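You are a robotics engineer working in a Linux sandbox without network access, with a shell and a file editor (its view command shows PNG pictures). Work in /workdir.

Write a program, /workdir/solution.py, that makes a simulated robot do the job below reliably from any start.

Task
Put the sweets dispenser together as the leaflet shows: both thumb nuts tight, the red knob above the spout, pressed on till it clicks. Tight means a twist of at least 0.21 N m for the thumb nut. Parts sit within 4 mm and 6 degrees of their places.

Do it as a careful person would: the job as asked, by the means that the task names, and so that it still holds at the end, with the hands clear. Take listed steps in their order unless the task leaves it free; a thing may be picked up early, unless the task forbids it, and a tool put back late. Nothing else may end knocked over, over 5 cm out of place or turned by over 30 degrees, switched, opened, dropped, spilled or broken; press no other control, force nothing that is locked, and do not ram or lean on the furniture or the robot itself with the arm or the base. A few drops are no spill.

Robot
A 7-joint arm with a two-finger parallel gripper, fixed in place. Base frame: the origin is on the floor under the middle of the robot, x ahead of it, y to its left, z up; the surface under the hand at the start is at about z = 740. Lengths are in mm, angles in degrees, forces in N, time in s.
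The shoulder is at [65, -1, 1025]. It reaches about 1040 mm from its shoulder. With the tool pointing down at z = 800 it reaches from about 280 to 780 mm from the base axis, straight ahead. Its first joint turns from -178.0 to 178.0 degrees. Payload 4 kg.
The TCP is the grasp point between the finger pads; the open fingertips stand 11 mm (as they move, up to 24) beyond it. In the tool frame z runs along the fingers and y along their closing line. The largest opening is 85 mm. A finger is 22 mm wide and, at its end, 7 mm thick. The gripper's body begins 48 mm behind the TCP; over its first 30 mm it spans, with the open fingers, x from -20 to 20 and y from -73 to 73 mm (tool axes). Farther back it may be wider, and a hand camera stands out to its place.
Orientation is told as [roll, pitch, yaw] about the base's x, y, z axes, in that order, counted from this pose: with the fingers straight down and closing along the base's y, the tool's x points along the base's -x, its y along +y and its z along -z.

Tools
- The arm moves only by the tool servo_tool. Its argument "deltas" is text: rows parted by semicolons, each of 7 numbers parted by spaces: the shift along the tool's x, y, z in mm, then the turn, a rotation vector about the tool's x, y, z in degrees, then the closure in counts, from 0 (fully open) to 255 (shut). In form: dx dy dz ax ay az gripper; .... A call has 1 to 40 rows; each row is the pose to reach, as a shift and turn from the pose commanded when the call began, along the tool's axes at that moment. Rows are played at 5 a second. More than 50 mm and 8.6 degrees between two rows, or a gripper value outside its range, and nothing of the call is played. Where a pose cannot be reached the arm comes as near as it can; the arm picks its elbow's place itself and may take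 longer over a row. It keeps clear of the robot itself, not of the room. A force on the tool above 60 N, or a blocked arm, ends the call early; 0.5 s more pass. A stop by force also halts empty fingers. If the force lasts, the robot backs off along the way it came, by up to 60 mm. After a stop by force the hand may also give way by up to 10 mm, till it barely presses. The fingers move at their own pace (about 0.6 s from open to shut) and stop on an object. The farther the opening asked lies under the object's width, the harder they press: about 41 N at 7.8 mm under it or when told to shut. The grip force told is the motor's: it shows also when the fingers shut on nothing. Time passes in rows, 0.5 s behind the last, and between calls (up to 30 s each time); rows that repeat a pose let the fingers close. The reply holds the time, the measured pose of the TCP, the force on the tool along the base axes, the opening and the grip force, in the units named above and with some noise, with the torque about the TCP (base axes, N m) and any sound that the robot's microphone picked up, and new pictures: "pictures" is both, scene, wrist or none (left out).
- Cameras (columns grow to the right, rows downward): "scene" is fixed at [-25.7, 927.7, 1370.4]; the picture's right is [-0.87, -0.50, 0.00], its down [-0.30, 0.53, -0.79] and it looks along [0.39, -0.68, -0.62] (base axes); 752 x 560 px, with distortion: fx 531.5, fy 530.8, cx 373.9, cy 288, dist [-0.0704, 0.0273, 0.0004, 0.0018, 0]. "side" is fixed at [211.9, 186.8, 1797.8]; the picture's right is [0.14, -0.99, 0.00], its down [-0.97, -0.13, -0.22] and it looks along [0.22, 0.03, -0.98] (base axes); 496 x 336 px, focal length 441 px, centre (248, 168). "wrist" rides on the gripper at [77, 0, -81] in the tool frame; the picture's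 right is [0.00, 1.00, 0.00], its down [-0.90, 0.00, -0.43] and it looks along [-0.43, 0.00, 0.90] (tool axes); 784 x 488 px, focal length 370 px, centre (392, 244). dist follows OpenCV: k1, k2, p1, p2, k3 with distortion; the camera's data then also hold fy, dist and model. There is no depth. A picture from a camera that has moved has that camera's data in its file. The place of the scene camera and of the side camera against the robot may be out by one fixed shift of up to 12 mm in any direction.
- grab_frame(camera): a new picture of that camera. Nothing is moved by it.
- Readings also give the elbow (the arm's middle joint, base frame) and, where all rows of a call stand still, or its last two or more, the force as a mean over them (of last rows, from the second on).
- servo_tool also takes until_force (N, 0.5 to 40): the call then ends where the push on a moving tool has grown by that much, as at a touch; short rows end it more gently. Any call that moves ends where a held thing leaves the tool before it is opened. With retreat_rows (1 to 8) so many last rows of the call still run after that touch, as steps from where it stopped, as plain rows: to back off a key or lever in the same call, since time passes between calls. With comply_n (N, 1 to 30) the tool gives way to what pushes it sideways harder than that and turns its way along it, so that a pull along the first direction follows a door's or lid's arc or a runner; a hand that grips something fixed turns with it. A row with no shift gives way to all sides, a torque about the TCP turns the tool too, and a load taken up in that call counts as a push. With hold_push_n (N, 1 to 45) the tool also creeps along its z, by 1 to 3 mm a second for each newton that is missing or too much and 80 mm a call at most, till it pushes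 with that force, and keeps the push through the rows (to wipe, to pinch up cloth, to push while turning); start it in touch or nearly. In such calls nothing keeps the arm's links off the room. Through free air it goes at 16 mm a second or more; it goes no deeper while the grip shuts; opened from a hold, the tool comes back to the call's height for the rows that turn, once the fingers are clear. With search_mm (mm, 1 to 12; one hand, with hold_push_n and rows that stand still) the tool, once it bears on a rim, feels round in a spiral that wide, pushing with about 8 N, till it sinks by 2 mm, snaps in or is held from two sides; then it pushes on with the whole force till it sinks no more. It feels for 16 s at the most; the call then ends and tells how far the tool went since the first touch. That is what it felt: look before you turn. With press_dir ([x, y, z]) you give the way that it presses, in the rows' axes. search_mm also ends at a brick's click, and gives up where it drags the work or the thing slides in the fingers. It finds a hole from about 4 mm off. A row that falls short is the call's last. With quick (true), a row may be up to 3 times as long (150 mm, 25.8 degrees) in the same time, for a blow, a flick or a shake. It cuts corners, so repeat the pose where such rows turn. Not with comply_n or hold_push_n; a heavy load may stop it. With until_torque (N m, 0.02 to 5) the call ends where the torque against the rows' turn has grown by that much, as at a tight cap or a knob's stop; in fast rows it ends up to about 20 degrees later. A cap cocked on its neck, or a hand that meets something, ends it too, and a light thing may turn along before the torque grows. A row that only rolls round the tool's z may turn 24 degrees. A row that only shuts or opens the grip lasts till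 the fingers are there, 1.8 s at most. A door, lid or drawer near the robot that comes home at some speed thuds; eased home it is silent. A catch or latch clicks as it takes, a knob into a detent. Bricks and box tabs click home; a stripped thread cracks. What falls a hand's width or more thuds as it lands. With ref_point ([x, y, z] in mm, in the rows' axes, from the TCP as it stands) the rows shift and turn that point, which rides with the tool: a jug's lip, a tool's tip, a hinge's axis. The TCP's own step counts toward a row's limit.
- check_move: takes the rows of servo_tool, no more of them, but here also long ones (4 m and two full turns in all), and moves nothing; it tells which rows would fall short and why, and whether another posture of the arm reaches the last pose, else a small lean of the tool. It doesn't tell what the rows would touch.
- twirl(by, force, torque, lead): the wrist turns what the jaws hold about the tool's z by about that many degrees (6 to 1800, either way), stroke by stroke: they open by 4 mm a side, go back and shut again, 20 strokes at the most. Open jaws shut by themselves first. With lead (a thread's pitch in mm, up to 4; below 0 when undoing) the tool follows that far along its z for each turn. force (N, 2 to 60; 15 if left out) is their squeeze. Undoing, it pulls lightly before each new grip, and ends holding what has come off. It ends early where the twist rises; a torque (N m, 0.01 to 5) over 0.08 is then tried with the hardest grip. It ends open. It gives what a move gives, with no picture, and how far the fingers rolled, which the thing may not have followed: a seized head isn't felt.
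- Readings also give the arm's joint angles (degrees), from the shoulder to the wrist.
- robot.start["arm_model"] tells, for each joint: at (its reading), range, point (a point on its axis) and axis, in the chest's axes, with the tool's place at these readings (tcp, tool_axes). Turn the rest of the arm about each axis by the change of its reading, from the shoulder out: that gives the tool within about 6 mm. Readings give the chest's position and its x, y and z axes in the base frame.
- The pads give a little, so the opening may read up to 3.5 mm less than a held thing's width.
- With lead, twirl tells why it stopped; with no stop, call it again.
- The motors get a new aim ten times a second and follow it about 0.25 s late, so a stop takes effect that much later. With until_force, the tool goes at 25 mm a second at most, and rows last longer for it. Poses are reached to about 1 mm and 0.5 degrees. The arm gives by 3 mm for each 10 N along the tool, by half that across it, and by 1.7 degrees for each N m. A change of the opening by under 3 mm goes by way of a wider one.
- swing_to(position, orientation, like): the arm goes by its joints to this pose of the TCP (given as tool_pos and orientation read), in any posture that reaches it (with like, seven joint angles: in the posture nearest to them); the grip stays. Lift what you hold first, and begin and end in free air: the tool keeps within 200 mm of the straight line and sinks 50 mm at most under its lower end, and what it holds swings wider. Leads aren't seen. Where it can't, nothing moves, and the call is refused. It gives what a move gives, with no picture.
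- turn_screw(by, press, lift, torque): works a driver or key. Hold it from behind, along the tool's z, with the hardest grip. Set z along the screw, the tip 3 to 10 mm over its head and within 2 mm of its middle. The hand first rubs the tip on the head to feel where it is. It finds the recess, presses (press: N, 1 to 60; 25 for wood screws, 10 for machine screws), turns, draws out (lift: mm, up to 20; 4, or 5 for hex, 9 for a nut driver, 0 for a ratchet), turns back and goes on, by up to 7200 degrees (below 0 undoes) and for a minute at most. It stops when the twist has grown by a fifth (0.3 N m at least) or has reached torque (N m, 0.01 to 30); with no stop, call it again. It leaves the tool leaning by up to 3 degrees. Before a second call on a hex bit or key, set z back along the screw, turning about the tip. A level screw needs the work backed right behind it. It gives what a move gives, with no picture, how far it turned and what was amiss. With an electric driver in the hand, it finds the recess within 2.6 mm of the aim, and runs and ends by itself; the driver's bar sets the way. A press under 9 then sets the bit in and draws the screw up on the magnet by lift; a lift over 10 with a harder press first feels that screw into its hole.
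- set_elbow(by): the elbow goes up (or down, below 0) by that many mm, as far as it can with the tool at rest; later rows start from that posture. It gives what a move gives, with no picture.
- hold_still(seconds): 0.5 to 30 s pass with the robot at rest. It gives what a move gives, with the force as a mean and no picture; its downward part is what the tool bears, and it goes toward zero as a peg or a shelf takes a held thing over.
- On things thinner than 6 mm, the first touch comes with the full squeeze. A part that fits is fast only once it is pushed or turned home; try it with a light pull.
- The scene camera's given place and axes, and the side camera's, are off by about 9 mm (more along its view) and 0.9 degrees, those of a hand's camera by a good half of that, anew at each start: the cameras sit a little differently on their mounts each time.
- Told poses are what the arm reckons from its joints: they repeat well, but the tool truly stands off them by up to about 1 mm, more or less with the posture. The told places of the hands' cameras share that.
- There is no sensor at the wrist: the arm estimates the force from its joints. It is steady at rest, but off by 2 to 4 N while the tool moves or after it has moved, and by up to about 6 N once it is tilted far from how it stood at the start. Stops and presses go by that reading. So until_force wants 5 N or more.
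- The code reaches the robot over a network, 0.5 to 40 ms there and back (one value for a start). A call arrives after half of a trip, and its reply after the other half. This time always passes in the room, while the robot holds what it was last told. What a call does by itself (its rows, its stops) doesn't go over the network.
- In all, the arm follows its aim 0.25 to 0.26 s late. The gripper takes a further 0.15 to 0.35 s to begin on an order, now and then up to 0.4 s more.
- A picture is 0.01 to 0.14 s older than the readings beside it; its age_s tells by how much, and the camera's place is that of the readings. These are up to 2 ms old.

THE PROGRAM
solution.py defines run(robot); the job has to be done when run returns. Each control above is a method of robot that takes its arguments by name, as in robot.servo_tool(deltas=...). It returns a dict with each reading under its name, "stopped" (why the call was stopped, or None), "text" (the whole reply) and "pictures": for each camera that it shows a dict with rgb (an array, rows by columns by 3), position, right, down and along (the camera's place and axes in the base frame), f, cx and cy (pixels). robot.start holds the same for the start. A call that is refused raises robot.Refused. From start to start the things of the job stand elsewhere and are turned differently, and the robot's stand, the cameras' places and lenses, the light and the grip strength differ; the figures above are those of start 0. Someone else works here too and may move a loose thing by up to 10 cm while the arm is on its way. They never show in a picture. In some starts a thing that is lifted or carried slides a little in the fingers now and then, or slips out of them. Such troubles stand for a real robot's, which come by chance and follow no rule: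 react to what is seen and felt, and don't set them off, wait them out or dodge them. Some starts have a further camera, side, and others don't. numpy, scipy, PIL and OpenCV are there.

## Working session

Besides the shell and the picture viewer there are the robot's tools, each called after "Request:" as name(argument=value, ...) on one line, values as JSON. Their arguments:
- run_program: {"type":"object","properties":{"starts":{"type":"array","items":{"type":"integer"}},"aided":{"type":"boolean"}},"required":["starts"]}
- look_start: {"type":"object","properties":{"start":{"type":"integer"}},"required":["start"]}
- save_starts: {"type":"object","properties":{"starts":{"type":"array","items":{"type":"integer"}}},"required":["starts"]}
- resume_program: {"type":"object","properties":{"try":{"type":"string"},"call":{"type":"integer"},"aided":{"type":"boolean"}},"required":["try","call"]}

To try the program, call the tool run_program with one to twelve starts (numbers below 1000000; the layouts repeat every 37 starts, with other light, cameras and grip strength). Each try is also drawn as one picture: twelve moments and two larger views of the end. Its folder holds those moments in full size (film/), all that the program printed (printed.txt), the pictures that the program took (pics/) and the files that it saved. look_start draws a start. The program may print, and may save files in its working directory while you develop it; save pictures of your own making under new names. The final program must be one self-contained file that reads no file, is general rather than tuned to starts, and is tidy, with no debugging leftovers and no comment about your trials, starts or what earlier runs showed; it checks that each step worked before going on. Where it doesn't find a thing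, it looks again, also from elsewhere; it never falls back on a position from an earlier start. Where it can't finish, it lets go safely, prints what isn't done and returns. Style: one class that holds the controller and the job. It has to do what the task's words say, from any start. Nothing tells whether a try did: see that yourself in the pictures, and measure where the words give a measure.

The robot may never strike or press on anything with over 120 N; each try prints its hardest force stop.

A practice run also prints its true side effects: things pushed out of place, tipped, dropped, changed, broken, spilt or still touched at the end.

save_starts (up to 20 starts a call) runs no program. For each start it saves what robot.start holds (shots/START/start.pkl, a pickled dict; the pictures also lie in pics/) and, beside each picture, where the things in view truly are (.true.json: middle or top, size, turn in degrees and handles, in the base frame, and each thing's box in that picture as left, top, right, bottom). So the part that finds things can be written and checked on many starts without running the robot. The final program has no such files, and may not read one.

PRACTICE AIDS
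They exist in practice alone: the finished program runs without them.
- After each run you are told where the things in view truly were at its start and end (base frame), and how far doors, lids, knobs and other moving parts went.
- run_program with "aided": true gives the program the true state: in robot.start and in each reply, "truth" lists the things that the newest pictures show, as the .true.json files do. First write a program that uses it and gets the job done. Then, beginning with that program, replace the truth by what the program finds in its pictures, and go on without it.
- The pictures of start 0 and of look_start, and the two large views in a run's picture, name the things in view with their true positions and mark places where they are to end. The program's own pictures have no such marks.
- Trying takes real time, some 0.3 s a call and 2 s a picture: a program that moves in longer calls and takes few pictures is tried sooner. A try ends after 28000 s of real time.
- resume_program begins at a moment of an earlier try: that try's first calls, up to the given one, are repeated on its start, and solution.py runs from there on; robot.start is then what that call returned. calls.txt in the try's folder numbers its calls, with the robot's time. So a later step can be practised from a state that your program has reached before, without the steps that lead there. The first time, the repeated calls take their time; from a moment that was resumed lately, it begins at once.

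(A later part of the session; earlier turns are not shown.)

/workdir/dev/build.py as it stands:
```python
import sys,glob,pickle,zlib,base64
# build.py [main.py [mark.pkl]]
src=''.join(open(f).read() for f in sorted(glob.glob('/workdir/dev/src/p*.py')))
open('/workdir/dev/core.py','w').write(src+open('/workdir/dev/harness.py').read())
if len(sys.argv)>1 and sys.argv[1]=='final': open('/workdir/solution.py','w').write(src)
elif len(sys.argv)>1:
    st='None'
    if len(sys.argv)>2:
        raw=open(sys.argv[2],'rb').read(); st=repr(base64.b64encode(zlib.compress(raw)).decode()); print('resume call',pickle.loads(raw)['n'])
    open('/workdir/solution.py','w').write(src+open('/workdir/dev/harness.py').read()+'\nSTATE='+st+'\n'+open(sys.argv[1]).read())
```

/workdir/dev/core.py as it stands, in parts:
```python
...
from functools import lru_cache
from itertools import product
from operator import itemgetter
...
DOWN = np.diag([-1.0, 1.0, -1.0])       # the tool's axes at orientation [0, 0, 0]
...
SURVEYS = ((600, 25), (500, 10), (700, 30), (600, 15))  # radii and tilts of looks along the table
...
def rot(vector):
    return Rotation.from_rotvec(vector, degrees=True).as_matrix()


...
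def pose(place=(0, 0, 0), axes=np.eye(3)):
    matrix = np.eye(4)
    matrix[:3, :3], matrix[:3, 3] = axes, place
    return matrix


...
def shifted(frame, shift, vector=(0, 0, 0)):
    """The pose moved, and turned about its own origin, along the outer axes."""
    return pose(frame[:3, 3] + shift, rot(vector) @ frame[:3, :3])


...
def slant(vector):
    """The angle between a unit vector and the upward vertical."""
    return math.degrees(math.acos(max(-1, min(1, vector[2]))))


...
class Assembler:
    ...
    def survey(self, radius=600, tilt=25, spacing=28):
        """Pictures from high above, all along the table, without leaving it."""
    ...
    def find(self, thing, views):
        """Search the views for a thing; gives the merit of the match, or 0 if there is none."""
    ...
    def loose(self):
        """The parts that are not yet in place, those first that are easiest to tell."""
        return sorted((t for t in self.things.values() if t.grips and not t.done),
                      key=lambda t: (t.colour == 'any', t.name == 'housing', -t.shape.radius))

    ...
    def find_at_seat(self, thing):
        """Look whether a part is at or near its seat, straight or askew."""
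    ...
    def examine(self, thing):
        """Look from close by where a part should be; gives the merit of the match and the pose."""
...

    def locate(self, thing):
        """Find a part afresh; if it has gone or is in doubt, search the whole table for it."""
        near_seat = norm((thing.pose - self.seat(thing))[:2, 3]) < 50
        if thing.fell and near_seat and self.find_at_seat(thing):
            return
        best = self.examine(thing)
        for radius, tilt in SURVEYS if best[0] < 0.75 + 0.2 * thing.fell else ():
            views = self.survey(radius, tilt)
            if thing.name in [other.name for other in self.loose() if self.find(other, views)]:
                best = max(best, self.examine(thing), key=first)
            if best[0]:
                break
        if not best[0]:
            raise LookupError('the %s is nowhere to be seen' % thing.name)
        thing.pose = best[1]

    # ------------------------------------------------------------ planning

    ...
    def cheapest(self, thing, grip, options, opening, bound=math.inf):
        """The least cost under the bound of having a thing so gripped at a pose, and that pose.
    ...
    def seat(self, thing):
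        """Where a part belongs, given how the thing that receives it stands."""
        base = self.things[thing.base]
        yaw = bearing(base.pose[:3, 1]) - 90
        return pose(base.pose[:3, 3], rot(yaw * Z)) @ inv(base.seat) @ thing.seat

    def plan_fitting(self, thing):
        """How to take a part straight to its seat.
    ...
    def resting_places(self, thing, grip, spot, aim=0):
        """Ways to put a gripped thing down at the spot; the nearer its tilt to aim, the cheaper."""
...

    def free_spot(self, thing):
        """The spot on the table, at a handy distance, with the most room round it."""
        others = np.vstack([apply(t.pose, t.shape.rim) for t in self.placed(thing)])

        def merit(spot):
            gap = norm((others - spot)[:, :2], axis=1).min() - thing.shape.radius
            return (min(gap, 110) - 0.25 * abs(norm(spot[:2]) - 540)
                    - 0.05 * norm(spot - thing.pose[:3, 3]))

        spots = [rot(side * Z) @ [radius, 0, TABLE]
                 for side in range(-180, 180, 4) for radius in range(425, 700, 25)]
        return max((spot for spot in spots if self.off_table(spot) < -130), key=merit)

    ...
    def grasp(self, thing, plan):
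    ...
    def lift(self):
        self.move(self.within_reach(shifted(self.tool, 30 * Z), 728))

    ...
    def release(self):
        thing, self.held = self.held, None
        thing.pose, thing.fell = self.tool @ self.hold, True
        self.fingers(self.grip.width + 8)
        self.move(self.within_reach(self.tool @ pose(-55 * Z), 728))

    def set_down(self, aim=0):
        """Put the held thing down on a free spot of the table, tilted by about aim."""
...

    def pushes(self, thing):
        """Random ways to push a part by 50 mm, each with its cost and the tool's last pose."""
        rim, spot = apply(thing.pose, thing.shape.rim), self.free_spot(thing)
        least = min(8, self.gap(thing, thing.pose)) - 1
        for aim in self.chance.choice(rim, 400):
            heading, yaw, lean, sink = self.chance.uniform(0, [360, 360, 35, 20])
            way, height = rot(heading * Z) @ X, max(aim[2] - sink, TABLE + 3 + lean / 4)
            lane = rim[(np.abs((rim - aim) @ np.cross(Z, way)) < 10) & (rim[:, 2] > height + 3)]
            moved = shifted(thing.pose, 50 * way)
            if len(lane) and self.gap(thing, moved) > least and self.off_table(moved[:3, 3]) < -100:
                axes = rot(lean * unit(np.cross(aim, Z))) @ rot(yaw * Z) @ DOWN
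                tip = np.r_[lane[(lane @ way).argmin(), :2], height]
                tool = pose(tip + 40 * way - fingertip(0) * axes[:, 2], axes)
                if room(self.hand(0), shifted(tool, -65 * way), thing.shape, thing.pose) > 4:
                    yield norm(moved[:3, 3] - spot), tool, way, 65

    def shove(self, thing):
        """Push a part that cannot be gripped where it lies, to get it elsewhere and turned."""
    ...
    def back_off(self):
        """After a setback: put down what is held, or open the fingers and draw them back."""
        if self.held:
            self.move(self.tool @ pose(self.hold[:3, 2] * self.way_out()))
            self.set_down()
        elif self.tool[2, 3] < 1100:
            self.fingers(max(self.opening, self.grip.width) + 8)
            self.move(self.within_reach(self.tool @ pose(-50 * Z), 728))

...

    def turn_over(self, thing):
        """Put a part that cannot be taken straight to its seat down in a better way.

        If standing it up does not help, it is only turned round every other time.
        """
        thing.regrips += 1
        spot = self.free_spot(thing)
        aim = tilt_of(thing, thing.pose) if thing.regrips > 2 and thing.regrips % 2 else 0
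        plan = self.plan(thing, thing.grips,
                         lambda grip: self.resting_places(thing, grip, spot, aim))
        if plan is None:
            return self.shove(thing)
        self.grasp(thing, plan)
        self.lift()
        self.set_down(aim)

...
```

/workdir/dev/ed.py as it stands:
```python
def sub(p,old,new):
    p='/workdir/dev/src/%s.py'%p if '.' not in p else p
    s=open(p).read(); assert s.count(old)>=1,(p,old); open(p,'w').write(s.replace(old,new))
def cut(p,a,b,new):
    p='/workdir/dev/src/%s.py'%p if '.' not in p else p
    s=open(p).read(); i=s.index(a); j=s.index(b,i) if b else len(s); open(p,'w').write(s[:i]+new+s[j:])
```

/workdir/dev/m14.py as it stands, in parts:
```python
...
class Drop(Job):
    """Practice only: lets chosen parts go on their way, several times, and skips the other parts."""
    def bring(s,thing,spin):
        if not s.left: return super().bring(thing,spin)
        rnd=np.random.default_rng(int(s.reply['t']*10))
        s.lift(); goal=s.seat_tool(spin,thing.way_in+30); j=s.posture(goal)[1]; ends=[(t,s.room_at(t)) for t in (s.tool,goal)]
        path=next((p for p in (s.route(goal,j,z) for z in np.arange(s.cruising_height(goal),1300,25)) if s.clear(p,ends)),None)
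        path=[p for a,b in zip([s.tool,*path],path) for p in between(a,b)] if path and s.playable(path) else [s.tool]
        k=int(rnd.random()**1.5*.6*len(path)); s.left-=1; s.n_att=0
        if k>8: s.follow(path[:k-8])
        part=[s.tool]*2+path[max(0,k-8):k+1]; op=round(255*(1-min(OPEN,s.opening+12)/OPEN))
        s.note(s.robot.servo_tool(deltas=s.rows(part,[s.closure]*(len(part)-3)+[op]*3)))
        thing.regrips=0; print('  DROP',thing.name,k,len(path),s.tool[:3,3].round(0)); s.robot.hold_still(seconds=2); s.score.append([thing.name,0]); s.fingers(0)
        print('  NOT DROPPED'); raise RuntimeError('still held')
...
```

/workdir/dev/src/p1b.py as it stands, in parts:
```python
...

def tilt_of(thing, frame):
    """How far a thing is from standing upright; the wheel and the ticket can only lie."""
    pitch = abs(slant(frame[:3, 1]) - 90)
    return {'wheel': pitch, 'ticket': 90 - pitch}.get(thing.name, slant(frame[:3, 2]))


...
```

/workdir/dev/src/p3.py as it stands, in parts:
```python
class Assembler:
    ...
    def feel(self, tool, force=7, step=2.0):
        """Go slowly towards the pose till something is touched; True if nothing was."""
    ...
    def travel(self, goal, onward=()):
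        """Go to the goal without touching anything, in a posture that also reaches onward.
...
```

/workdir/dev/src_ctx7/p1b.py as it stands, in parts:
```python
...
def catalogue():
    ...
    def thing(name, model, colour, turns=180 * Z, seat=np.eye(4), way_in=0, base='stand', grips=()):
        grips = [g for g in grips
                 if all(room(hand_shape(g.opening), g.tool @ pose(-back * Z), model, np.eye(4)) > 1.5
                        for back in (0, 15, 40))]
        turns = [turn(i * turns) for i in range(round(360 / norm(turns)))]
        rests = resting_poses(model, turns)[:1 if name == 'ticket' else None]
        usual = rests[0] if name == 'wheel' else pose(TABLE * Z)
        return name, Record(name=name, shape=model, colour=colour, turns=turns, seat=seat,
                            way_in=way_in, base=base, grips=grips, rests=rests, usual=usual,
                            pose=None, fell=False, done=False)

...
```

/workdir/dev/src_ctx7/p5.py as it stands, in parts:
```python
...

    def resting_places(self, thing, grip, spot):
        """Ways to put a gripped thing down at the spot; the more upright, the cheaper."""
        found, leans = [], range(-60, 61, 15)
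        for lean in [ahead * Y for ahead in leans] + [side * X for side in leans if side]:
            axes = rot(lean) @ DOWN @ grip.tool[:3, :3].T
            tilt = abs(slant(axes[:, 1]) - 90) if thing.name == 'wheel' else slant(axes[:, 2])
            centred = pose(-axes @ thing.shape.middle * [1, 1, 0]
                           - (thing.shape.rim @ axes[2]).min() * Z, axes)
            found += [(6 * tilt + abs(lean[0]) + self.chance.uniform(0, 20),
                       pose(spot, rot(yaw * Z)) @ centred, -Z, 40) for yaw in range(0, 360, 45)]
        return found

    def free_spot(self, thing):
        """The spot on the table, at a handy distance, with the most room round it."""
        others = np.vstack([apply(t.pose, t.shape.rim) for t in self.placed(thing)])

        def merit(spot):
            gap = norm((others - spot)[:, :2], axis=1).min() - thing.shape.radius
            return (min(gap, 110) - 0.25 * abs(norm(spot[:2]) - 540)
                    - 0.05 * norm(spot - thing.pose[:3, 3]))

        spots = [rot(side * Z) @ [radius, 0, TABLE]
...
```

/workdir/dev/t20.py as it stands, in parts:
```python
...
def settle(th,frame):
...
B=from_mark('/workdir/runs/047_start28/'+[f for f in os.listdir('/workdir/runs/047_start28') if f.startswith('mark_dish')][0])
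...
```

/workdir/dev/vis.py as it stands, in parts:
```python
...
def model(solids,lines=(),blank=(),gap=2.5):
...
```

Request:
run_program(starts=[2,11,7,24], aided=true)

```text
start 2: the program ran to its end; ended at 1710 s after 914 calls; force stops 0; side effects: none; picture: runs/054_start2/film.png
truly, at the start (base frame, mm): catch dish middle [560.0, 15.0, 751.0], turned -42.0 degrees; wheel housing middle [223.0, 388.0, 766.0], turned 163.0 degrees; paddle wheel middle [67.0, 662.0, 759.0], turned -16.0 degrees; sweets hopper middle [200.0, 732.0, 797.0], turned 162.0 degrees; hopper baffle middle [688.0, 218.0, 770.0], turned -142.0 degrees; hopper lid middle [612.0, 327.0, 754.0], turned 151.0 degrees; sweets ticket middle [594.0, 138.0, 770.0], turned -51.0 degrees; thumb nut middle [133.0, 563.0, 747.0], turned -78.0 degrees; thumb nut middle [520.0, 380.0, 747.0], turned -119.0 degrees; dispenser knob middle [479.0, 155.0, 752.0], turned -103.0 degrees; dispenser stand middle [358.0, 457.0, 808.0], turned -45.0 degrees; ticket rest middle [595.0, 140.0, 748.0], turned -51.0 degrees
truly, at the end (base frame, mm): catch dish middle [319.0, 417.0, 761.0], turned -45.0 degrees; wheel housing middle [389.0, 489.0, 836.0], turned 135.0 degrees; paddle wheel middle [383.0, 483.0, 840.0], turned -45.0 degrees; sweets hopper middle [390.0, 488.0, 921.0], turned 135.0 degrees; hopper baffle middle [688.0, 218.0, 770.0], turned -142.0 degrees; hopper lid middle [612.0, 327.0, 754.0], turned 151.0 degrees; sweets ticket middle [606.0, 144.0, 773.0], turned -52.0 degrees; thumb nut middle [133.0, 563.0, 747.0], turned -78.0 degrees; thumb nut middle [520.0, 380.0, 747.0], turned -119.0 degrees; dispenser knob middle [355.0, 456.0, 840.0], turned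 -45.0 degrees; dispenser stand middle [358.0, 457.0, 808.0], turned -45.0 degrees; leaflet middle [610.0, 635.0, 873.0], turned -50.0 degrees; ticket rest middle [597.0, 141.0, 748.0], turned -52.0 degrees
N 30.9 dish:1 dish:1 dish:2 hopper:1 hopper:2 hopper:1 knob:3 knob:1 knob:1

start 11: the program ran to its end; ended at 1375 s after 795 calls; force stops 0; side effects: none; picture: runs/054_start11/film.png
truly, at the start (base frame, mm): catch dish middle [647.0, 111.0, 751.0], turned -170.0 degrees; wheel housing middle [401.0, 264.0, 766.0], turned -29.0 degrees; paddle wheel middle [97.0, 601.0, 759.0], turned -51.0 degrees; sweets hopper middle [247.0, 752.0, 797.0], turned 149.0 degrees; hopper baffle middle [631.0, 390.0, 770.0], turned 4.0 degrees; hopper lid middle [521.0, 517.0, 754.0], turned -22.0 degrees; sweets ticket middle [512.0, 104.0, 770.0], turned -39.0 degrees; thumb nut middle [222.0, 543.0, 747.0], turned -167.0 degrees; thumb nut middle [142.0, 420.0, 747.0], turned -110.0 degrees; dispenser knob middle [750.0, 291.0, 752.0], turned -18.0 degrees; dispenser stand middle [358.0, 457.0, 808.0], turned -45.0 degrees
truly, at the end (base frame, mm): catch dish middle [320.0, 419.0, 761.0], turned 135.0 degrees; wheel housing middle [389.0, 489.0, 836.0], turned -45.0 degrees; paddle wheel middle [383.0, 483.0, 840.0], turned -45.0 degrees; sweets hopper middle [389.0, 488.0, 921.0], turned 135.0 degrees; hopper baffle middle [631.0, 390.0, 770.0], turned 4.0 degrees; hopper lid middle [521.0, 517.0, 754.0], turned -22.0 degrees; sweets ticket middle [512.0, 104.0, 770.0], turned -39.0 degrees; thumb nut middle [222.0, 543.0, 747.0], turned -167.0 degrees; thumb nut middle [142.0, 420.0, 747.0], turned -110.0 degrees; dispenser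 knob middle [355.0, 456.0, 840.0], turned -45.0 degrees; dispenser stand middle [358.0, 457.0, 808.0], turned -45.0 degrees; ticket rest middle [513.0, 106.0, 748.0], turned -39.0 degrees; leaflet middle [598.0, 711.0, 873.0], turned -48.0 degrees
N 29.3 dish:1 dish:2 dish:1 hopper:1 hopper:1 hopper:1 knob:1 knob:1 knob:2

start 7: the program ran to its end; ended at 956 s after 563 calls; force stops 0; side effects: w disp dish was dropped, not set down; w disp hopper was dropped, not set down; picture: runs/054_start7/film.png
truly, at the start (base frame, mm): catch dish middle [691.0, 294.0, 751.0], turned -88.0 degrees; wheel housing middle [310.0, 209.0, 766.0], turned 174.0 degrees; paddle wheel middle [255.0, 481.0, 759.0], turned -31.0 degrees; sweets hopper middle [233.0, 660.0, 797.0], turned 64.0 degrees; hopper baffle middle [576.0, 201.0, 770.0], turned 99.0 degrees; hopper lid middle [685.0, -61.0, 754.0], turned -155.0 degrees; sweets ticket middle [605.0, 56.0, 770.0], turned -75.0 degrees; thumb nut middle [363.0, 460.0, 747.0], turned 55.0 degrees; thumb nut middle [242.0, 314.0, 747.0], turned 28.0 degrees; dispenser knob middle [865.0, 156.0, 752.0], turned 112.0 degrees; dispenser stand middle [429.0, 316.0, 808.0], turned -45.0 degrees
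truly, at the end (base frame, mm): catch dish middle [391.0, 278.0, 761.0], turned 135.0 degrees; wheel housing middle [460.0, 346.0, 836.0], turned 135.0 degrees; paddle wheel middle [452.0, 340.0, 840.0], turned -45.0 degrees; sweets hopper middle [23.0, 544.0, 769.0], turned 80.0 degrees; hopper baffle middle [576.0, 201.0, 770.0], turned 99.0 degrees; hopper lid middle [685.0, -61.0, 754.0], turned -155.0 degrees; sweets ticket middle [605.0, 56.0, 770.0], turned -75.0 degrees; thumb nut middle [363.0, 460.0, 747.0], turned 55.0 degrees; thumb nut middle [242.0, 314.0, 747.0], turned 28.0 degrees; dispenser knob middle [865.0, 156.0, 752.0], turned 112.0 degrees
N 32.8 dish:1 dish:1 dish:2 hopper:1 hopper:1 hopper:1 FAIL:hopper

start 24: the program ran to its end; ended at 2382 s after 1311 calls; force stops 0; side effects: none; picture: runs/054_start24/film.png
truly, at the start (base frame, mm): catch dish middle [162.0, 356.0, 751.0], turned -116.0 degrees; wheel housing middle [50.0, 505.0, 766.0], turned -46.0 degrees; paddle wheel middle [-10.0, 613.0, 759.0], turned -38.0 degrees; sweets hopper middle [164.0, 727.0, 797.0], turned 56.0 degrees; hopper baffle middle [720.0, 267.0, 770.0], turned 126.0 degrees; hopper lid middle [389.0, 265.0, 754.0], turned -116.0 degrees; sweets ticket middle [467.0, 108.0, 770.0], turned -9.0 degrees; thumb nut middle [-61.0, 547.0, 747.0], turned -13.0 degrees; thumb nut middle [502.0, 398.0, 747.0], turned -11.0 degrees; dispenser knob middle [590.0, 148.0, 752.0], turned -100.0 degrees; ticket rest middle [467.0, 110.0, 748.0], turned -9.0 degrees; dispenser stand middle [287.0, 457.0, 808.0], turned -45.0 degrees; leaflet middle [587.0, 612.0, 873.0], turned -49.0 degrees
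truly, at the end (base frame, mm): catch dish middle [250.0, 418.0, 761.0], turned -45.0 degrees; wheel housing middle [318.0, 488.0, 836.0], turned -45.0 degrees; paddle wheel middle [311.0, 481.0, 840.0], turned -45.0 degrees; sweets hopper middle [71.0, 669.0, 769.0], turned 135.0 degrees; hopper baffle middle [720.0, 267.0, 770.0], turned 126.0 degrees; hopper lid middle [389.0, 265.0, 754.0], turned -116.0 degrees; sweets ticket middle [467.0, 108.0, 770.0], turned -9.0 degrees; thumb nut middle [-61.0, 547.0, 747.0], turned -13.0 degrees; thumb nut middle [502.0, 398.0, 747.0], turned -11.0 degrees; dispenser knob middle [590.0, 148.0, 752.0], turned -100.0 degrees; dispenser stand middle [287.0, 457.0, 808.0], turned -45.0 degrees
N 19.9 dish:1 dish:1 dish:1 hopper:8 hopper:10 FAIL:hopper
```

```bash
cd /workdir/runs; awk '/DROP hopper/{n++} n>=3' 054_start7/log.txt | grep -v swing | cut -c1-170 | head -50; echo ==========; awk '/DROP hopper/{n++} n>=1' 054_start24/log.txt | grep -v "swing\|place_again" | cut -c1-170 | head -130
```

```text
  DROP hopper 1 45 [331. 510. 871.]
  NOT DROPPED
Setback: still held.
  at t 865.4 call 498 tool [332. 509. 871.] open 3.2
== mark hopper505 call 505 t 882.0 cpu 251
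  TRUTH moved hopper [23.0, 544.0, 769.0] 80.0 90 72
  find hopper v[115, 116] 0.29 at [-41. 581. 797.] up [-0.  0.  1.] yaw 86 err [-64.  37.  28.] tyaw 80.0 tilt 90
  find hopper v[118, 119, 120] 0.38 at [-47. 561. 797.] up [0. 0. 1.] yaw 82 err [-70.  17.  28.] tyaw 80.0 tilt 90
  find lid v[118, 119, 120] 1.36 at [684. -61. 754.] up [-0.  0.  1.] yaw 26 err [-1.  0. -0.] tyaw -155.0 tilt 0
  find baffle v[118, 119, 120] 1.35 at [576. 201. 770.] up [ 0. -0.  1.] yaw -261 err [-0.  0. -0.] tyaw 99.0 tilt 0
  find knob v[118, 119, 120] 1.26 at [864. 156. 752.] up [ 0. -0.  1.] yaw 10 err [-1. -0. -0.] tyaw 112.0 tilt 0
  find left nut v[118, 119, 120] 1.36 at [363. 461. 747.] up [-0. -0.  1.] yaw 10 err [0. 1. 0.] tyaw 55.0 tilt 0
  find right nut v[118, 119, 120] 1.19 at [241. 315. 747.] up [ 0. -0.  1.] yaw 9 err [-1.  1.  0.] tyaw 28.0 tilt 0
  find rest with ticket v[118, 119, 120] 1.18 at [606.  57. 748.] up [-0. -0.  1.] yaw -75 err [-1.  0. -0.] tyaw -75.0 tilt 0
  find hopper v[122, 123, 124] 0.47 at [-50. 559. 797.] up [ 0. -0.  1.] yaw 80 err [-73.  15.  28.] tyaw 80.0 tilt 90
  find lid v[122, 123, 124] 1.38 at [685. -60. 754.] up [0. 0. 1.] yaw 25 err [-0.  1. -0.] tyaw -155.0 tilt 0
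  find baffle v[122, 123, 124] 1.39 at [576. 201. 770.] up [-0. -0.  1.] yaw -261 err [-0.  0. -0.] tyaw 99.0 tilt 0
  find knob v[122, 123, 124] 0.54 at [-51. 496. 752.] up [-0. -0.  1.] yaw 10 err [-916.  340.   -0.] tyaw 112.0 tilt 0
  find left nut v[122, 123, 124] 1.32 at [363. 461. 747.] up [-0. -0.  1.] yaw 11 err [0. 1. 0.] tyaw 55.0 tilt 0
  find right nut v[122, 123, 124] 1.38 at [242. 315. 747.] up [-0. -0.  1.] yaw 9 err [-0.  1.  0.] tyaw 28.0 tilt 0
  find rest with ticket v[122, 123, 124] 1.25 at [607.  57. 748.] up [-0. -0.  1.] yaw -75 err [-0.  0. -0.] tyaw -75.0 tilt 0
  find hopper v[125, 126, 127] 0.40 at [-51. 559. 797.] up [0. 0. 1.] yaw 80 err [-74.  15.  28.] tyaw 80.0 tilt 90
  find lid v[125, 126, 127] 1.40 at [685. -61. 754.] up [-0.  0.  1.] yaw 26 err [-0.  0. -0.] tyaw -155.0 tilt 0
  find baffle v[125, 126, 127] 1.27 at [576. 201. 770.] up [-0. -0.  1.] yaw -261 err [-0.  0. -0.] tyaw 99.0 tilt 0
  find knob v[125, 126, 127] 1.26 at [864. 155. 752.] up [ 0. -0.  1.] yaw 1 err [-1. -1. -0.] tyaw 112.0 tilt 0
  find left nut v[125, 126, 127] 1.31 at [363. 461. 747.] up [0. 0. 1.] yaw 10 err [0. 1. 0.] tyaw 55.0 tilt 0
  find right nut v[125, 126, 127] 0.89 at [241. 315. 747.] up [ 0. -0.  1.] yaw 10 err [-1.  1.  0.] tyaw 28.0 tilt 0
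  find rest with ticket v[125, 126, 127] 1.28 at [607.  57. 748.] up [-0. -0.  1.] yaw -75 err [  2.   1. -22.] tyaw -75.0 tilt 5
  find hopper v[129, 130, 131] 0.46 at [-52. 557. 797.] up [0. 0. 1.] yaw 80 err [-75.  13.  28.] tyaw 80.0 tilt 90
  find lid v[129, 130, 131] 1.35 at [685. -60. 754.] up [0. 0. 1.] yaw 25 err [-0.  1. -0.] tyaw -155.0 tilt 0
  find baffle v[129, 130, 131] 1.37 at [576. 202. 770.] up [ 0. -0.  1.] yaw -261 err [-0.  1. -0.] tyaw 99.0 tilt 0
  find knob v[129, 130, 131] 1.28 at [865. 156. 752.] up [-0. -0.  1.] yaw -0 err [-0. -0. -0.] tyaw 112.0 tilt 0
  find left nut v[129, 130, 131] 1.32 at [363. 461. 747.] up [ 0. -0.  1.] yaw 1 err [0. 1. 0.] tyaw 55.0 tilt 0
  find right nut v[129, 130, 131] 0.00 
  find rest with ticket v[129, 130, 131] 1.23 at [607.  57. 748.] up [-0. -0.  1.] yaw -75 err [  2.   1. -22.] tyaw -75.0 tilt 5
Stopped the hopper is nowhere to be seen
  at t 956.2 call 563 tool [ 637.  -89. 1173.] open 10.0
==========
  DROP hopper 13 24 [ 258.  613. 1018.]
Setback: the hopper slipped out of the fingers.
  at t 547.4 call 345 tool [ 258.  613. 1018.] open 0.0
== mark hopper347 call 347 t 550.4 cpu 150
  TRUTH moved hopper [140.0, 617.0, 769.0] 75.0 90 120
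  find hopper v[90, 91] 1.19 at [139. 619. 769.] up [ 0.01  1.   -0.  ] yaw 6 err [-1.  2. -0.] tyaw 75.0 tilt 90
  find hopper v[93, 94, 95] 1.09 at [140. 619. 769.] up [ 0.01  1.   -0.  ] yaw -3 err [-0.  2. -0.] tyaw 75.0 tilt 90
  plan hopper None cpu 1
  plan hopper 427 (grip 90 w5, 14, 59) cpu 1
  at t 653.0 call 407 tool [ -2. 558. 804.] open 12.8
== mark hopper409 call 409 t 655.7 cpu 176
  find hopper v[99, 100, 101] 1.23 at [ 67. 685. 768.] up [-0.  1. -0.] yaw 8 err [ 0.  1. -1.] tyaw -2.0 tilt 90
  find hopper v[103, 104, 105] 1.13 at [ 67. 685. 769.] up [0. 1. 0.] yaw -103 err [-0.  1. -0.] tyaw -2.0 tilt 90
  plan hopper None cpu 0
  plan hopper 428 (grip 90 w5, 30, 59) cpu 1
  at t 764.9 call 469 tool [136. 542. 830.] open 13.2
== mark hopper471 call 471 t 767.4 cpu 202
  TRUTH moved hopper [125.0, 668.0, 769.0] -41.0 90 54
  find hopper v[109, 110, 111] 1.22 at [124. 669. 769.] up [ 0.  1. -0.] yaw -103 err [-1.  1.  0.] tyaw -41.0 tilt 90
  find hopper v[113, 114, 115] 1.22 at [124. 669. 769.] up [0. 1. 0.] yaw -138 err [-1.  1. -0.] tyaw -41.0 tilt 90
  plan hopper None cpu 0
  plan hopper 104 (grip 90 w5, 0, 0) cpu 0
  at t 862.3 call 525 tool [145. 617. 847.] open 12.8
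== mark hopper527 call 527 t 864.8 cpu 227
  find hopper v[119, 120, 121] 1.19 at [ 70. 673. 769.] up [-0.  1. -0.] yaw 19 err [ 0.  2. -0.] tyaw 0.0 tilt 90
  find hopper v[123, 124, 125] 1.17 at [ 70. 673. 768.] up [0. 1. 0.] yaw -108 err [-0.  2. -1.] tyaw 0.0 tilt 90
  plan hopper None cpu 0
  plan hopper 425 (grip 90 w5, 30, 59) cpu 1
  at t 981.1 call 586 tool [137. 544. 825.] open 12.8
== mark hopper588 call 588 t 983.5 cpu 253
  TRUTH moved hopper [108.0, 660.0, 769.0] -28.0 90 38
  find hopper v[129, 130, 131] 1.17 at [107. 662. 769.] up [ 0.  1. -0.] yaw -33 err [-1.  2.  0.] tyaw -28.0 tilt 90
  find hopper v[133, 134, 135] 1.18 at [107. 662. 769.] up [ 0.  1. -0.] yaw -111 err [-1.  2. -0.] tyaw -28.0 tilt 90
  plan hopper None cpu 0
  plan hopper 104 (grip 90 w5, 0, 0) cpu 0
  at t 1080.6 call 640 tool [146. 616. 847.] open 12.8
== mark hopper642 call 642 t 1083.2 cpu 282
  find hopper v[139, 140, 141] 1.17 at [ 71. 671. 768.] up [-0.    1.   -0.01] yaw 8 err [-0.  1. -1.] tyaw 0.0 tilt 90
  find hopper v[143, 144, 145] 1.14 at [ 70. 671. 768.] up [ 0.  1. -0.] yaw -86 err [-1.  1. -1.] tyaw 0.0 tilt 90
  plan hopper None cpu 0
  plan hopper 461 (grip 110 w5, 0, 59) cpu 1
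  at t 1177.3 call 695 tool [ 88. 548. 797.] open 12.8
== mark hopper697 call 697 t 1179.9 cpu 308
  TRUTH moved hopper [35.0, 697.0, 769.0] 51.0 90 44
  find hopper v[149, 150, 151] 1.25 at [ 35. 699. 768.] up [-0.  1.  0.] yaw -212 err [-0.  2. -1.] tyaw 51.0 tilt 90
  find hopper v[153, 154, 155] 1.18 at [ 35. 699. 769.] up [0. 1. 0.] yaw -128 err [-0.  2. -0.] tyaw 51.0 tilt 90
  plan hopper None cpu 0
  plan hopper 119 (grip 90 w5, 0, 0) cpu 0
  at t 1285.0 call 754 tool [162. 658. 847.] open 12.8
== mark hopper756 call 756 t 1287.4 cpu 334
  find hopper v[159, 160, 161] 1.23 at [ 70. 672. 769.] up [0. 1. 0.] yaw -40 err [-0.  1.  0.] tyaw 135.0 tilt 90
  find hopper v[163, 164, 165] 1.16 at [ 70. 672. 769.] up [-0.  1.  0.] yaw -116 err [-0.  1. -0.] tyaw 135.0 tilt 90
  plan hopper 233 (grip 60 w2, 59, 30) cpu 0
  DROP hopper 5 40 [  70.  595. 1009.]
Setback: the hopper slipped out of the fingers.
  at t 1372.2 call 802 tool [  70.  595. 1009.] open 0.0
== mark hopper804 call 804 t 1374.8 cpu 358
  find hopper v[169] 1.11 at [ 63. 672. 768.] up [ 0.02  1.   -0.01] yaw -67 err [-1.  1. -1.] tyaw 178.0 tilt 90
  find hopper v[171, 172, 173] 1.14 at [ 63. 672. 768.] up [ 0.  1. -0.] yaw -70 err [-1.  1. -1.] tyaw 178.0 tilt 90
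  plan hopper None cpu 0
  plan hopper 433 (grip 110 w5, 15, 59) cpu 1
  at t 1480.2 call 853 tool [143. 553. 807.] open 12.4
== mark hopper855 call 855 t 1482.6 cpu 382
  TRUTH moved hopper [83.0, 641.0, 769.0] 169.0 90 33
  find hopper v[177, 178, 179] 1.17 at [ 82. 643. 769.] up [ 0.  1. -0.] yaw -85 err [-1.  2.  0.] tyaw 169.0 tilt 90
  find hopper v[181, 182, 183] 1.13 at [ 82. 643. 768.] up [ 0.  1. -0.] yaw -97 err [-1.  2. -1.] tyaw 169.0 tilt 90
  plan hopper None cpu 1
  plan hopper 429 (grip 110 w5, 15, 59) cpu 1
  at t 1600.9 call 920 tool [142. 554. 806.] open 12.8
== mark hopper922 call 922 t 1603.3 cpu 418
  TRUTH moved hopper [72.0, 642.0, 769.0] 172.0 90 29
  find hopper v[187, 188, 189] 1.19 at [ 71. 644. 769.] up [ 0.  1. -0.] yaw -39 err [-1.  2. -0.] tyaw 172.0 tilt 90
  find hopper v[191, 192, 193] 1.13 at [ 71. 644. 769.] up [ 0.  1. -0.] yaw -85 err [-1.  2. -0.] tyaw 172.0 tilt 90
  plan hopper None cpu 1
  plan hopper 106 (grip 90 w5, 0, 0) cpu 0
  at t 1709.1 call 977 tool [147. 617. 846.] open 12.8
== mark hopper979 call 979 t 1711.7 cpu 446
  find hopper v[197, 198, 199] 1.17 at [ 71. 673. 768.] up [-0.  1. -0.] yaw 1 err [-1.  2. -1.] tyaw 180.0 tilt 90
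  find hopper v[201, 202, 203] 1.15 at [ 71. 672. 768.] up [ 0.  1. -0.] yaw -80 err [-1.  1. -1.] tyaw 180.0 tilt 90
  plan hopper None cpu 1
  plan hopper 448 (grip 90 w5, 30, 59) cpu 2
  at t 1815.6 call 1030 tool [136. 542. 829.] open 12.0
== mark hopper1032 call 1032 t 1817.8 cpu 478
  TRUTH moved hopper [103.0, 664.0, 769.0] 150.0 90 33
  find hopper v[207, 208, 209] 1.23 at [102. 666. 769.] up [ 0.  1. -0.] yaw -64 err [-1.  2. -0.] tyaw 150.0 tilt 90
  find hopper v[211, 212, 213] 1.18 at [103. 666. 768.] up [0. 1. 0.] yaw -148 err [-0.  2. -1.] tyaw 150.0 tilt 90
  plan hopper None cpu 1
  plan hopper 120 (grip 90 w5, 15, 0) cpu 1
  at t 1919.0 call 1084 tool [ 84. 580. 874.] open 12.8
== mark hopper1086 call 1086 t 1921.6 cpu 509
  find hopper v[217, 218, 219] 1.17 at [ 77. 667. 769.] up [-0.  1. -0.] yaw -6 err [-0.  2. -0.] tyaw 135.0 tilt 90
  find hopper v[221, 222, 223] 1.19 at [ 76. 666. 769.] up [0. 1. 0.] yaw -186 err [-1.  1. -0.] tyaw 135.0 tilt 90
  plan hopper None cpu 0
  plan hopper 408 (grip 90 w5, 15, 59) cpu 1
Setback: again the hopper does not get into its place
  at t 2030.7 call 1139 tool [143. 558. 803.] open 14.1
== mark hopper1141 call 1141 t 2033.7 cpu 544
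  find hopper v[227, 228, 229] 1.20 at [ 83. 665. 767.] up [-0.    1.   -0.01] yaw -4 err [-1.  1. -2.] tyaw 174.0 tilt 90
  find hopper v[231, 232, 233] 1.13 at [ 84. 665. 769.] up [ 0.  1. -0.] yaw -81 err [-0.  1. -0.] tyaw 174.0 tilt 90
  plan hopper None cpu 1
  plan hopper 124 (grip 90 w5, 0, 0) cpu 1
  at t 2157.7 call 1195 tool [ 85. 579. 847.] open 12.8
== mark hopper1197 call 1197 t 2160.3 cpu 584
  find hopper v[237, 238, 239] 1.21 at [ 70. 673. 769.] up [-0.  1. -0.] yaw -10 err [-0.  2. -0.] tyaw 135.0 tilt 90
  find hopper v[241, 242, 243] 1.21 at [ 70. 673. 769.] up [0. 1. 0.] yaw -170 err [-0.  2.  0.] tyaw 135.0 tilt 90
  plan hopper None cpu 1
  plan hopper 449 (grip 90 w5, 15, 59) cpu 1
  at t 2276.4 call 1255 tool [143. 558. 809.] open 13.2
== mark hopper1257 call 1257 t 2278.8 cpu 621
  TRUTH moved hopper [83.0, 649.0, 769.0] 173.0 90 26
  find hopper v[247, 248, 249] 1.15 at [ 82. 650. 768.] up [ 0.  1. -0.] yaw -28 err [-1.  1. -1.] tyaw 173.0 tilt 90
  find hopper v[251, 252, 253] 1.12 at [ 82. 650. 769.] up [ 0.  1. -0.] yaw -44 err [-1.  1. -0.] tyaw 173.0 tilt 90
  plan hopper None cpu 1
  plan hopper 105 (grip 90 w5, 0, 0) cpu 0
  at t 2377.3 call 1307 tool [ 85. 579. 846.] open 12.8
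Stopped gave up
  at t 2379.9 call 1309 tool [ 85. 579. 896.] open 20.8
```

View /workdir/runs/054_start7/film.png

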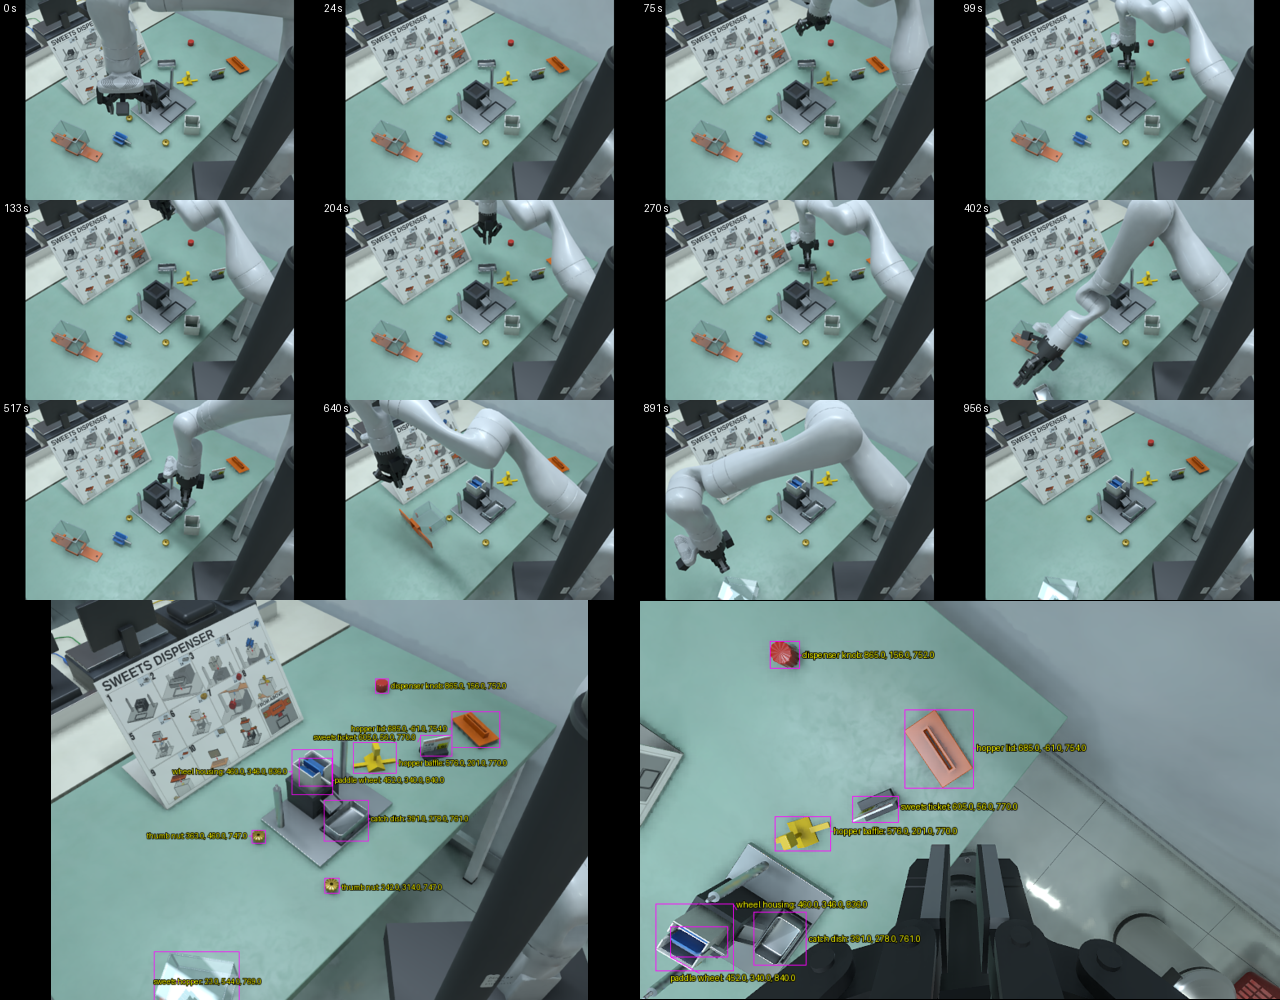

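```bash
cd /workdir/dev; grep -h "plan .* None" ../runs/04[378]*/log.txt | awk '{print $2}' | sort | uniq -c; cat t20.py; grep -n "regrips\|aim" src/p1b.py src/p5.py src/p6.py m14.py
```

```text
      2 baffle
     40 dish
     34 housing
     10 left
      2 right
     56 ticket
     20 wheel
from ld import *
V=os.environ.get('V')
# offline: chains of regrasps from every resting pose
def settle(th,frame):
    m=th.shape; c=np.average([s.mean(0) for s in m.solids],0,[ConvexHull(s).volume for s in m.solids])
    if th.name=='hopper': c=np.array([0,0,53.])
    Q=m.rim[ConvexHull(m.rim).vertices]; R=frame[:3,:3].copy(); p=apply(frame,c)
    for i in range(400):
        W=(Q-c)@R.T; w=np.exp(-(W[:,2]-W[:,2].min())/.15); low=(W*w[:,None]).sum(0)/w.sum()
        ax=np.cross(low*[1,1,0],Z)
        if norm(ax)>1e-6: R=rot(unit(ax)*min(1,.1*norm(ax)))@R
    rest=max((r@s for r in th.rests for s in th.turns),key=lambda r:r[2,:3]@R[2])
    a=np.cross(R@rest[2,:3],Z); R=rot(unit(a)*math.degrees(math.asin(min(1,norm(a)))))@R
    return pose(np.r_[(p-R@c)[:2],rest[2,3]],R)
B=from_mark('/workdir/runs/047_start28/'+[f for f in os.listdir('/workdir/runs/047_start28') if f.startswith('mark_dish')][0])
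B.chance=np.random.default_rng(1); rnd=np.random.default_rng(0)
for th in B.things.values():
    if not th.grips: continue
    if th.name in sys.argv[1:] or len(sys.argv)==1 and th.name!='right nut':
        home=th.pose.copy(); home[:2,3]*=float(os.environ.get("R",norm(home[:2,3])))/norm(home[:2,3])
        for rest in th.rests:
            out=[]
            for yaw in (10,100,190,280)[:2 if V else 4]:
                th.pose=pose(home[:3,3]*[1,1,0],rot((yaw+rnd.uniform(-30,30))*Z))@rest; n=0
                while n<(7 if V else 11):
                    p=B.plan_fitting(th)
                    if p: break
                    spot=B.free_spot(th); aim=tilt_of(th,th.pose) if n>1 and n%2==0 else 0; p=B.plan(th,th.grips,lambda g:B.resting_places(th,g,spot,aim))
                    if p is None: n='X%d'%n; break
                    g=B.cheapest(th,p.grip,B.resting_places(th,p.grip,spot,aim),p.grip.width+8)[1]; th.pose=settle(th,g); n+=1
                    if V: print('     w%.0f c%.0f slants %.0f %.0f'%(p.grip.width,p.cost,slant(-(p.start@p.grip.tool)[:3,2]),slant(-(p.goal@p.grip.tool)[:3,2])),'up',p.goal[2,:3].round(2),'->',th.pose[2,:3].round(2),round(wrap(bearing(th.pose[:3,2])-bearing(spot))))
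                out.append(str(n))
            print(th.name,rest[2,:3].round(2),' '.join(out),flush=True)
    th.pose=B.seat(th); th.done=True
src/p1b.py:61:                            pose=None, fell=False, regrips=0, done=False)
src/p5.py:64:    def resting_places(self, thing, grip, spot, aim=0):
src/p5.py:65:        """Ways to put a gripped thing down at the spot; the nearer its tilt to aim, the cheaper."""
src/p5.py:70:            cost = 6 * abs(tilt_of(thing, axes) - aim) + abs(lean[0])
src/p5.py:199:    def set_down(self, aim=0):
src/p5.py:200:        """Put the held thing down on a free spot of the table, tilted by about aim."""
src/p5.py:202:        places = self.resting_places(thing, grip, self.free_spot(thing), aim)
src/p5.py:215:        for aim in self.chance.choice(rim, 400):
src/p5.py:217:            way, height = rot(heading * Z) @ X, max(aim[2] - sink, TABLE + 3 + lean / 4)
src/p5.py:218:            lane = rim[(np.abs((rim - aim) @ np.cross(Z, way)) < 10) & (rim[:, 2] > height + 3)]
src/p5.py:221:                axes = rot(lean * unit(np.cross(aim, Z))) @ rot(yaw * Z) @ DOWN
src/p6.py:98:        thing.regrips += 1
src/p6.py:100:        aim = tilt_of(thing, thing.pose) if thing.regrips > 2 and thing.regrips % 2 else 0
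src/p6.py:102:                         lambda grip: self.resting_places(thing, grip, spot, aim))
src/p6.py:107:        self.set_down(aim)
m14.py:60:        thing.regrips=0; print('  DROP',thing.name,k,len(path),s.tool[:3,3].round(0)); s.robot.hold_still(seconds=2); s.score.append([thing.name,0]); s.fingers(0)
```

```bash
cd /workdir/dev; cat > e.py <<'EOF'
from ed import *
sub('p1b',"pose=None, fell=False, regrips=0, done=False)","pose=None, fell=False, done=False)")
sub('p1b',"def tilt_of(thing, frame):",'''def laid(model, spot, axes):
    """The pose with the axes in which the model hangs just over the spot."""
    return pose(spot - axes @ model.middle * [1, 1, 0] + (2 - (model.rim @ axes[2]).min()) * Z, axes)


def tilt_of(thing, frame):''')
cut('p5',"    def resting_places","    def free_spot",'''    def resting_places(self, thing, grip, spot):
        """Ways to put a gripped thing down at the spot; the more upright, the cheaper."""
        found, leans = [], range(-60, 61, 15)
        yaws = self.chance.permutation(range(0, 360, 45))      # in a random order of liking
        for lean in [ahead * Y for ahead in leans] + [side * X for side in leans if side]:
            axes = rot(lean) @ DOWN @ grip.tool[:3, :3].T
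            cost = 6 * tilt_of(thing, axes) + abs(lean[0])
            found += [(cost + 20 * rank, laid(thing.shape, spot, rot(yaw * Z) @ axes), -Z, 40)
                      for rank, yaw in enumerate(yaws)]
        return found

    def handy_places(self, thing, spot):
        """Ways to lay a part at the spot, the same side up, so that it can be taken to its seat."""
        found = []
        for yaw in range(0, 360, 20):
            frame = laid(thing.shape, spot, rot(yaw * Z) @ thing.pose[:3, :3])
            plan = self.plan_fitting(Record(**{**vars(thing), 'pose': shifted(frame, -2 * Z)}))
            found += [(plan.cost, frame @ spin, -Z, 40) for spin in thing.turns if plan]
        return found

''')
cut('p5',"    def set_down","    def pushes",'''    def set_down(self, goal):
        """Put the held thing down on the table, from the pose."""
        thing, tool = self.held, goal @ inv(self.hold)
        self.travel(shifted(tool, 30 * Z), [tool])
        self.feel(shifted(tool, -14 * Z), 6, 2)
        self.release()
        thing.fell = slant(thing.pose[:3, 2]) > 8 or thing.name == 'ticket'

    def put_aside(self):
        """Put the held thing down on a free spot."""
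        thing, grip = self.held, Record(tool=inv(self.hold))
        places = self.resting_places(thing, grip, self.free_spot(thing))
        goal = self.cheapest(thing, grip, places, self.grip.width + 8)[1]
        if goal is None:
            raise RuntimeError('there is no place to put the %s down' % thing.name)
        self.set_down(goal)

''')
sub('p5',"            self.set_down()\n","            self.put_aside()\n")
cut('p6',"    def turn_over","    def bring",'''    def turn_over(self, thing):
        """Put a part that cannot be taken straight to its seat down in a better way."""
        spot = self.free_spot(thing)
        handy = self.handy_places(thing, spot)
        plan = (handy and self.plan(thing, thing.grips, lambda grip: handy)
                or self.plan(thing, thing.grips,
                             lambda grip: self.resting_places(thing, grip, spot)))
        if plan is None:
            return self.shove(thing)
        self.grasp(thing, plan)
        self.lift()
        self.set_down(plan.goal)

''')
cut('p4b',"    def locate","",'''    def locate(self, thing):
        """Find a part afresh; if it has gone or is in doubt, search the whole table for it."""
        near_seat = norm((thing.pose - self.seat(thing))[:2, 3]) < 50
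        if thing.fell and near_seat and self.find_at_seat(thing):
            return
        best = self.examine(thing)
        for radius, tilt in SURVEYS if best[0] < 0.75 + 0.2 * thing.fell else ():
            views = self.survey(radius, tilt)
            if thing.name in [other.name for other in self.loose() if self.find(other, views)]:
                best = max(best, self.examine(thing), key=first)
            if best[0]:
                break
            thing.fell = True                   # it may have toppled
        if not best[0]:
            raise LookupError('the %s is nowhere to be seen' % thing.name)
        thing.pose = best[1]
''')
sub('m14.py',"thing.regrips=0; ","")
sub('t20.py',"""aim=tilt_of(th,th.pose) if n>1 and n%2==0 else 0; p=B.plan(th,th.grips,lambda g:B.resting_places(th,g,spot,aim))""",
 """t0=time.process_time(); H=B.handy_places(th,spot); p=H and B.plan(th,th.grips,lambda g:H) or B.plan(th,th.grips,lambda g:B.resting_places(th,g,spot)); T.append(time.process_time()-t0)""")
sub('t20.py',"g=B.cheapest(th,p.grip,B.resting_places(th,p.grip,spot,aim),p.grip.width+8)[1]; th.pose=settle(th,g)","th.pose=settle(th,p.goal)")
sub('t20.py',"out=[]","out=[]; T=[0]")
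sub('t20.py',"' '.join(out),flush","' '.join(out),'cpu %.0f'%max(T),flush")
EOF
python3 e.py; python3 build.py; awk 'length>100{print FILENAME":"FNR": "$0}' src/p*.py
(OMP_NUM_THREADS=1 timeout 560 python3 t20.py hopper housing wheel knob > o1.txt 2>&1 &  OMP_NUM_THREADS=1 timeout 560 python3 t20.py dish baffle lid ticket "left nut" > o2.txt 2>&1; wait); cat o1.txt o2.txt
```

```text
src/p1b.py:36:     return pose(spot - axes @ model.middle * [1, 1, 0] + (2 - (model.rim @ axes[2]).min()) * Z, axes)
housing [ 0.  0. -1.] 2 2 2 2 cpu 33
housing [1. 0. 0.] 0 0 1 1 cpu 23
housing [-0.  1. -0.] 0 0 0 0 cpu 0
housing [0. 0. 1.] 0 0 0 0 cpu 0
wheel [1. 0. 0.] 0 0 0 0 cpu 0
wheel [ 0.87 -0.    0.5 ] 0 0 0 0 cpu 0
wheel [-0. -1.  0.] 0 0 0 0 cpu 0
dish [ 0. -0. -1.] 2 2 1 2 cpu 49
dish [0. 0. 1.] 0 0 0 0 cpu 0
dish [-0.  1.  0.] 1 1 0 0 cpu 19
dish [ 1. -0. -0.] 1 1 0 1 cpu 50
left nut [ 0.  0. -1.] 2 2 2 2 cpu 7
left nut [-0. -0.  1.] 0 0 0 0 cpu 0
left nut [0.99 0.13 0.  ] 1 1 1 1 cpu 3
baffle [-0. -0.  1.] 0 0 0 0 cpu 0
```

```bash
cd /workdir/dev; cat > e.py <<'EOF'
from ed import *
sub('p1b',"""    return pose(spot - axes @ model.middle * [1, 1, 0] + (2 - (model.rim @ axes[2]).min()) * Z, axes)
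""","""    height = 2 - (model.rim @ axes[2]).min()
    return pose(spot - axes @ model.middle * [1, 1, 0] + height * Z, axes)
""")
cut('p5',"        found = []\n        for yaw in range(0, 360, 20)","    def free_spot",'''        frames = [laid(thing.shape, spot, rot(yaw * Z) @ thing.pose[:3, :3])
                  for yaw in self.chance.permutation(range(0, 360, 20))]
        plans = (self.plan_fitting(Record(**{**vars(thing), 'pose': shifted(frame, -2 * Z)}))
                 for frame in frames)
        return [(plan.cost, shifted(plan.start @ spin, 2 * Z), -Z, 40)
                for plan in islice(filter(None, plans), 4) for spin in thing.turns]

''')
sub('p1',"from itertools import product","from itertools import islice, product")
EOF
python3 e.py; python3 build.py; 
(V=1 OMP_NUM_THREADS=1 timeout 500 python3 t20.py hopper > o1.txt 2>&1 &  OMP_NUM_THREADS=1 timeout 500 python3 t20.py baffle > o2.txt 2>&1; wait); cat o1.txt o2.txt
```

```text
hopper [0. 0. 1.] 0 0 cpu 0
     w5 c284 slants 0 0 up [0. 1. 0.] -> [0. 1. 0.] -167
hopper [ 0.  1. -0.] X0 1 cpu 2
     w58 c224 slants 12 12 up [ 0.89  0.   -0.45] -> [ 0.89 -0.   -0.45] -123
hopper [ 0.89 -0.   -0.45] 0 1 cpu 6
     w58 c628 slants 60 60 up [-0.87  0.    0.5 ] -> [0. 0. 1.] -88
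     w58 c672 slants 45 60 up [0.97 0.   0.26] -> [ 0.89  0.   -0.45] 47
     w58 c351 slants 3 3 up [ 0.89  0.   -0.45] -> [ 0.89  0.   -0.45] 147
hopper [ 0. -0. -1.] 1 2 cpu 7
baffle [-0. -0.  1.] 0 0 0 0 cpu 0
baffle [ 0.17  0.95 -0.26] 1 1 1 1 cpu 27
baffle [ 0.17 -0.95 -0.26] 1 1 1 1 cpu 27
baffle [0. 1. 0.] 1 1 1 1 cpu 26
baffle [ 0.77 -0.   -0.63] 1 1 2 1 cpu 34
```

```bash
cd /workdir/dev; sed -i "s/^PLAN=.*/PLAN=[('dish',1),('housing',1),('wheel',0),('hopper',3),('baffle',1),('lid',1)]/" m14.py; python3 build.py m14.py; python3 -c "import ast;ast.parse(open('/workdir/solution.py').read())"
```

```text
(no output)
```

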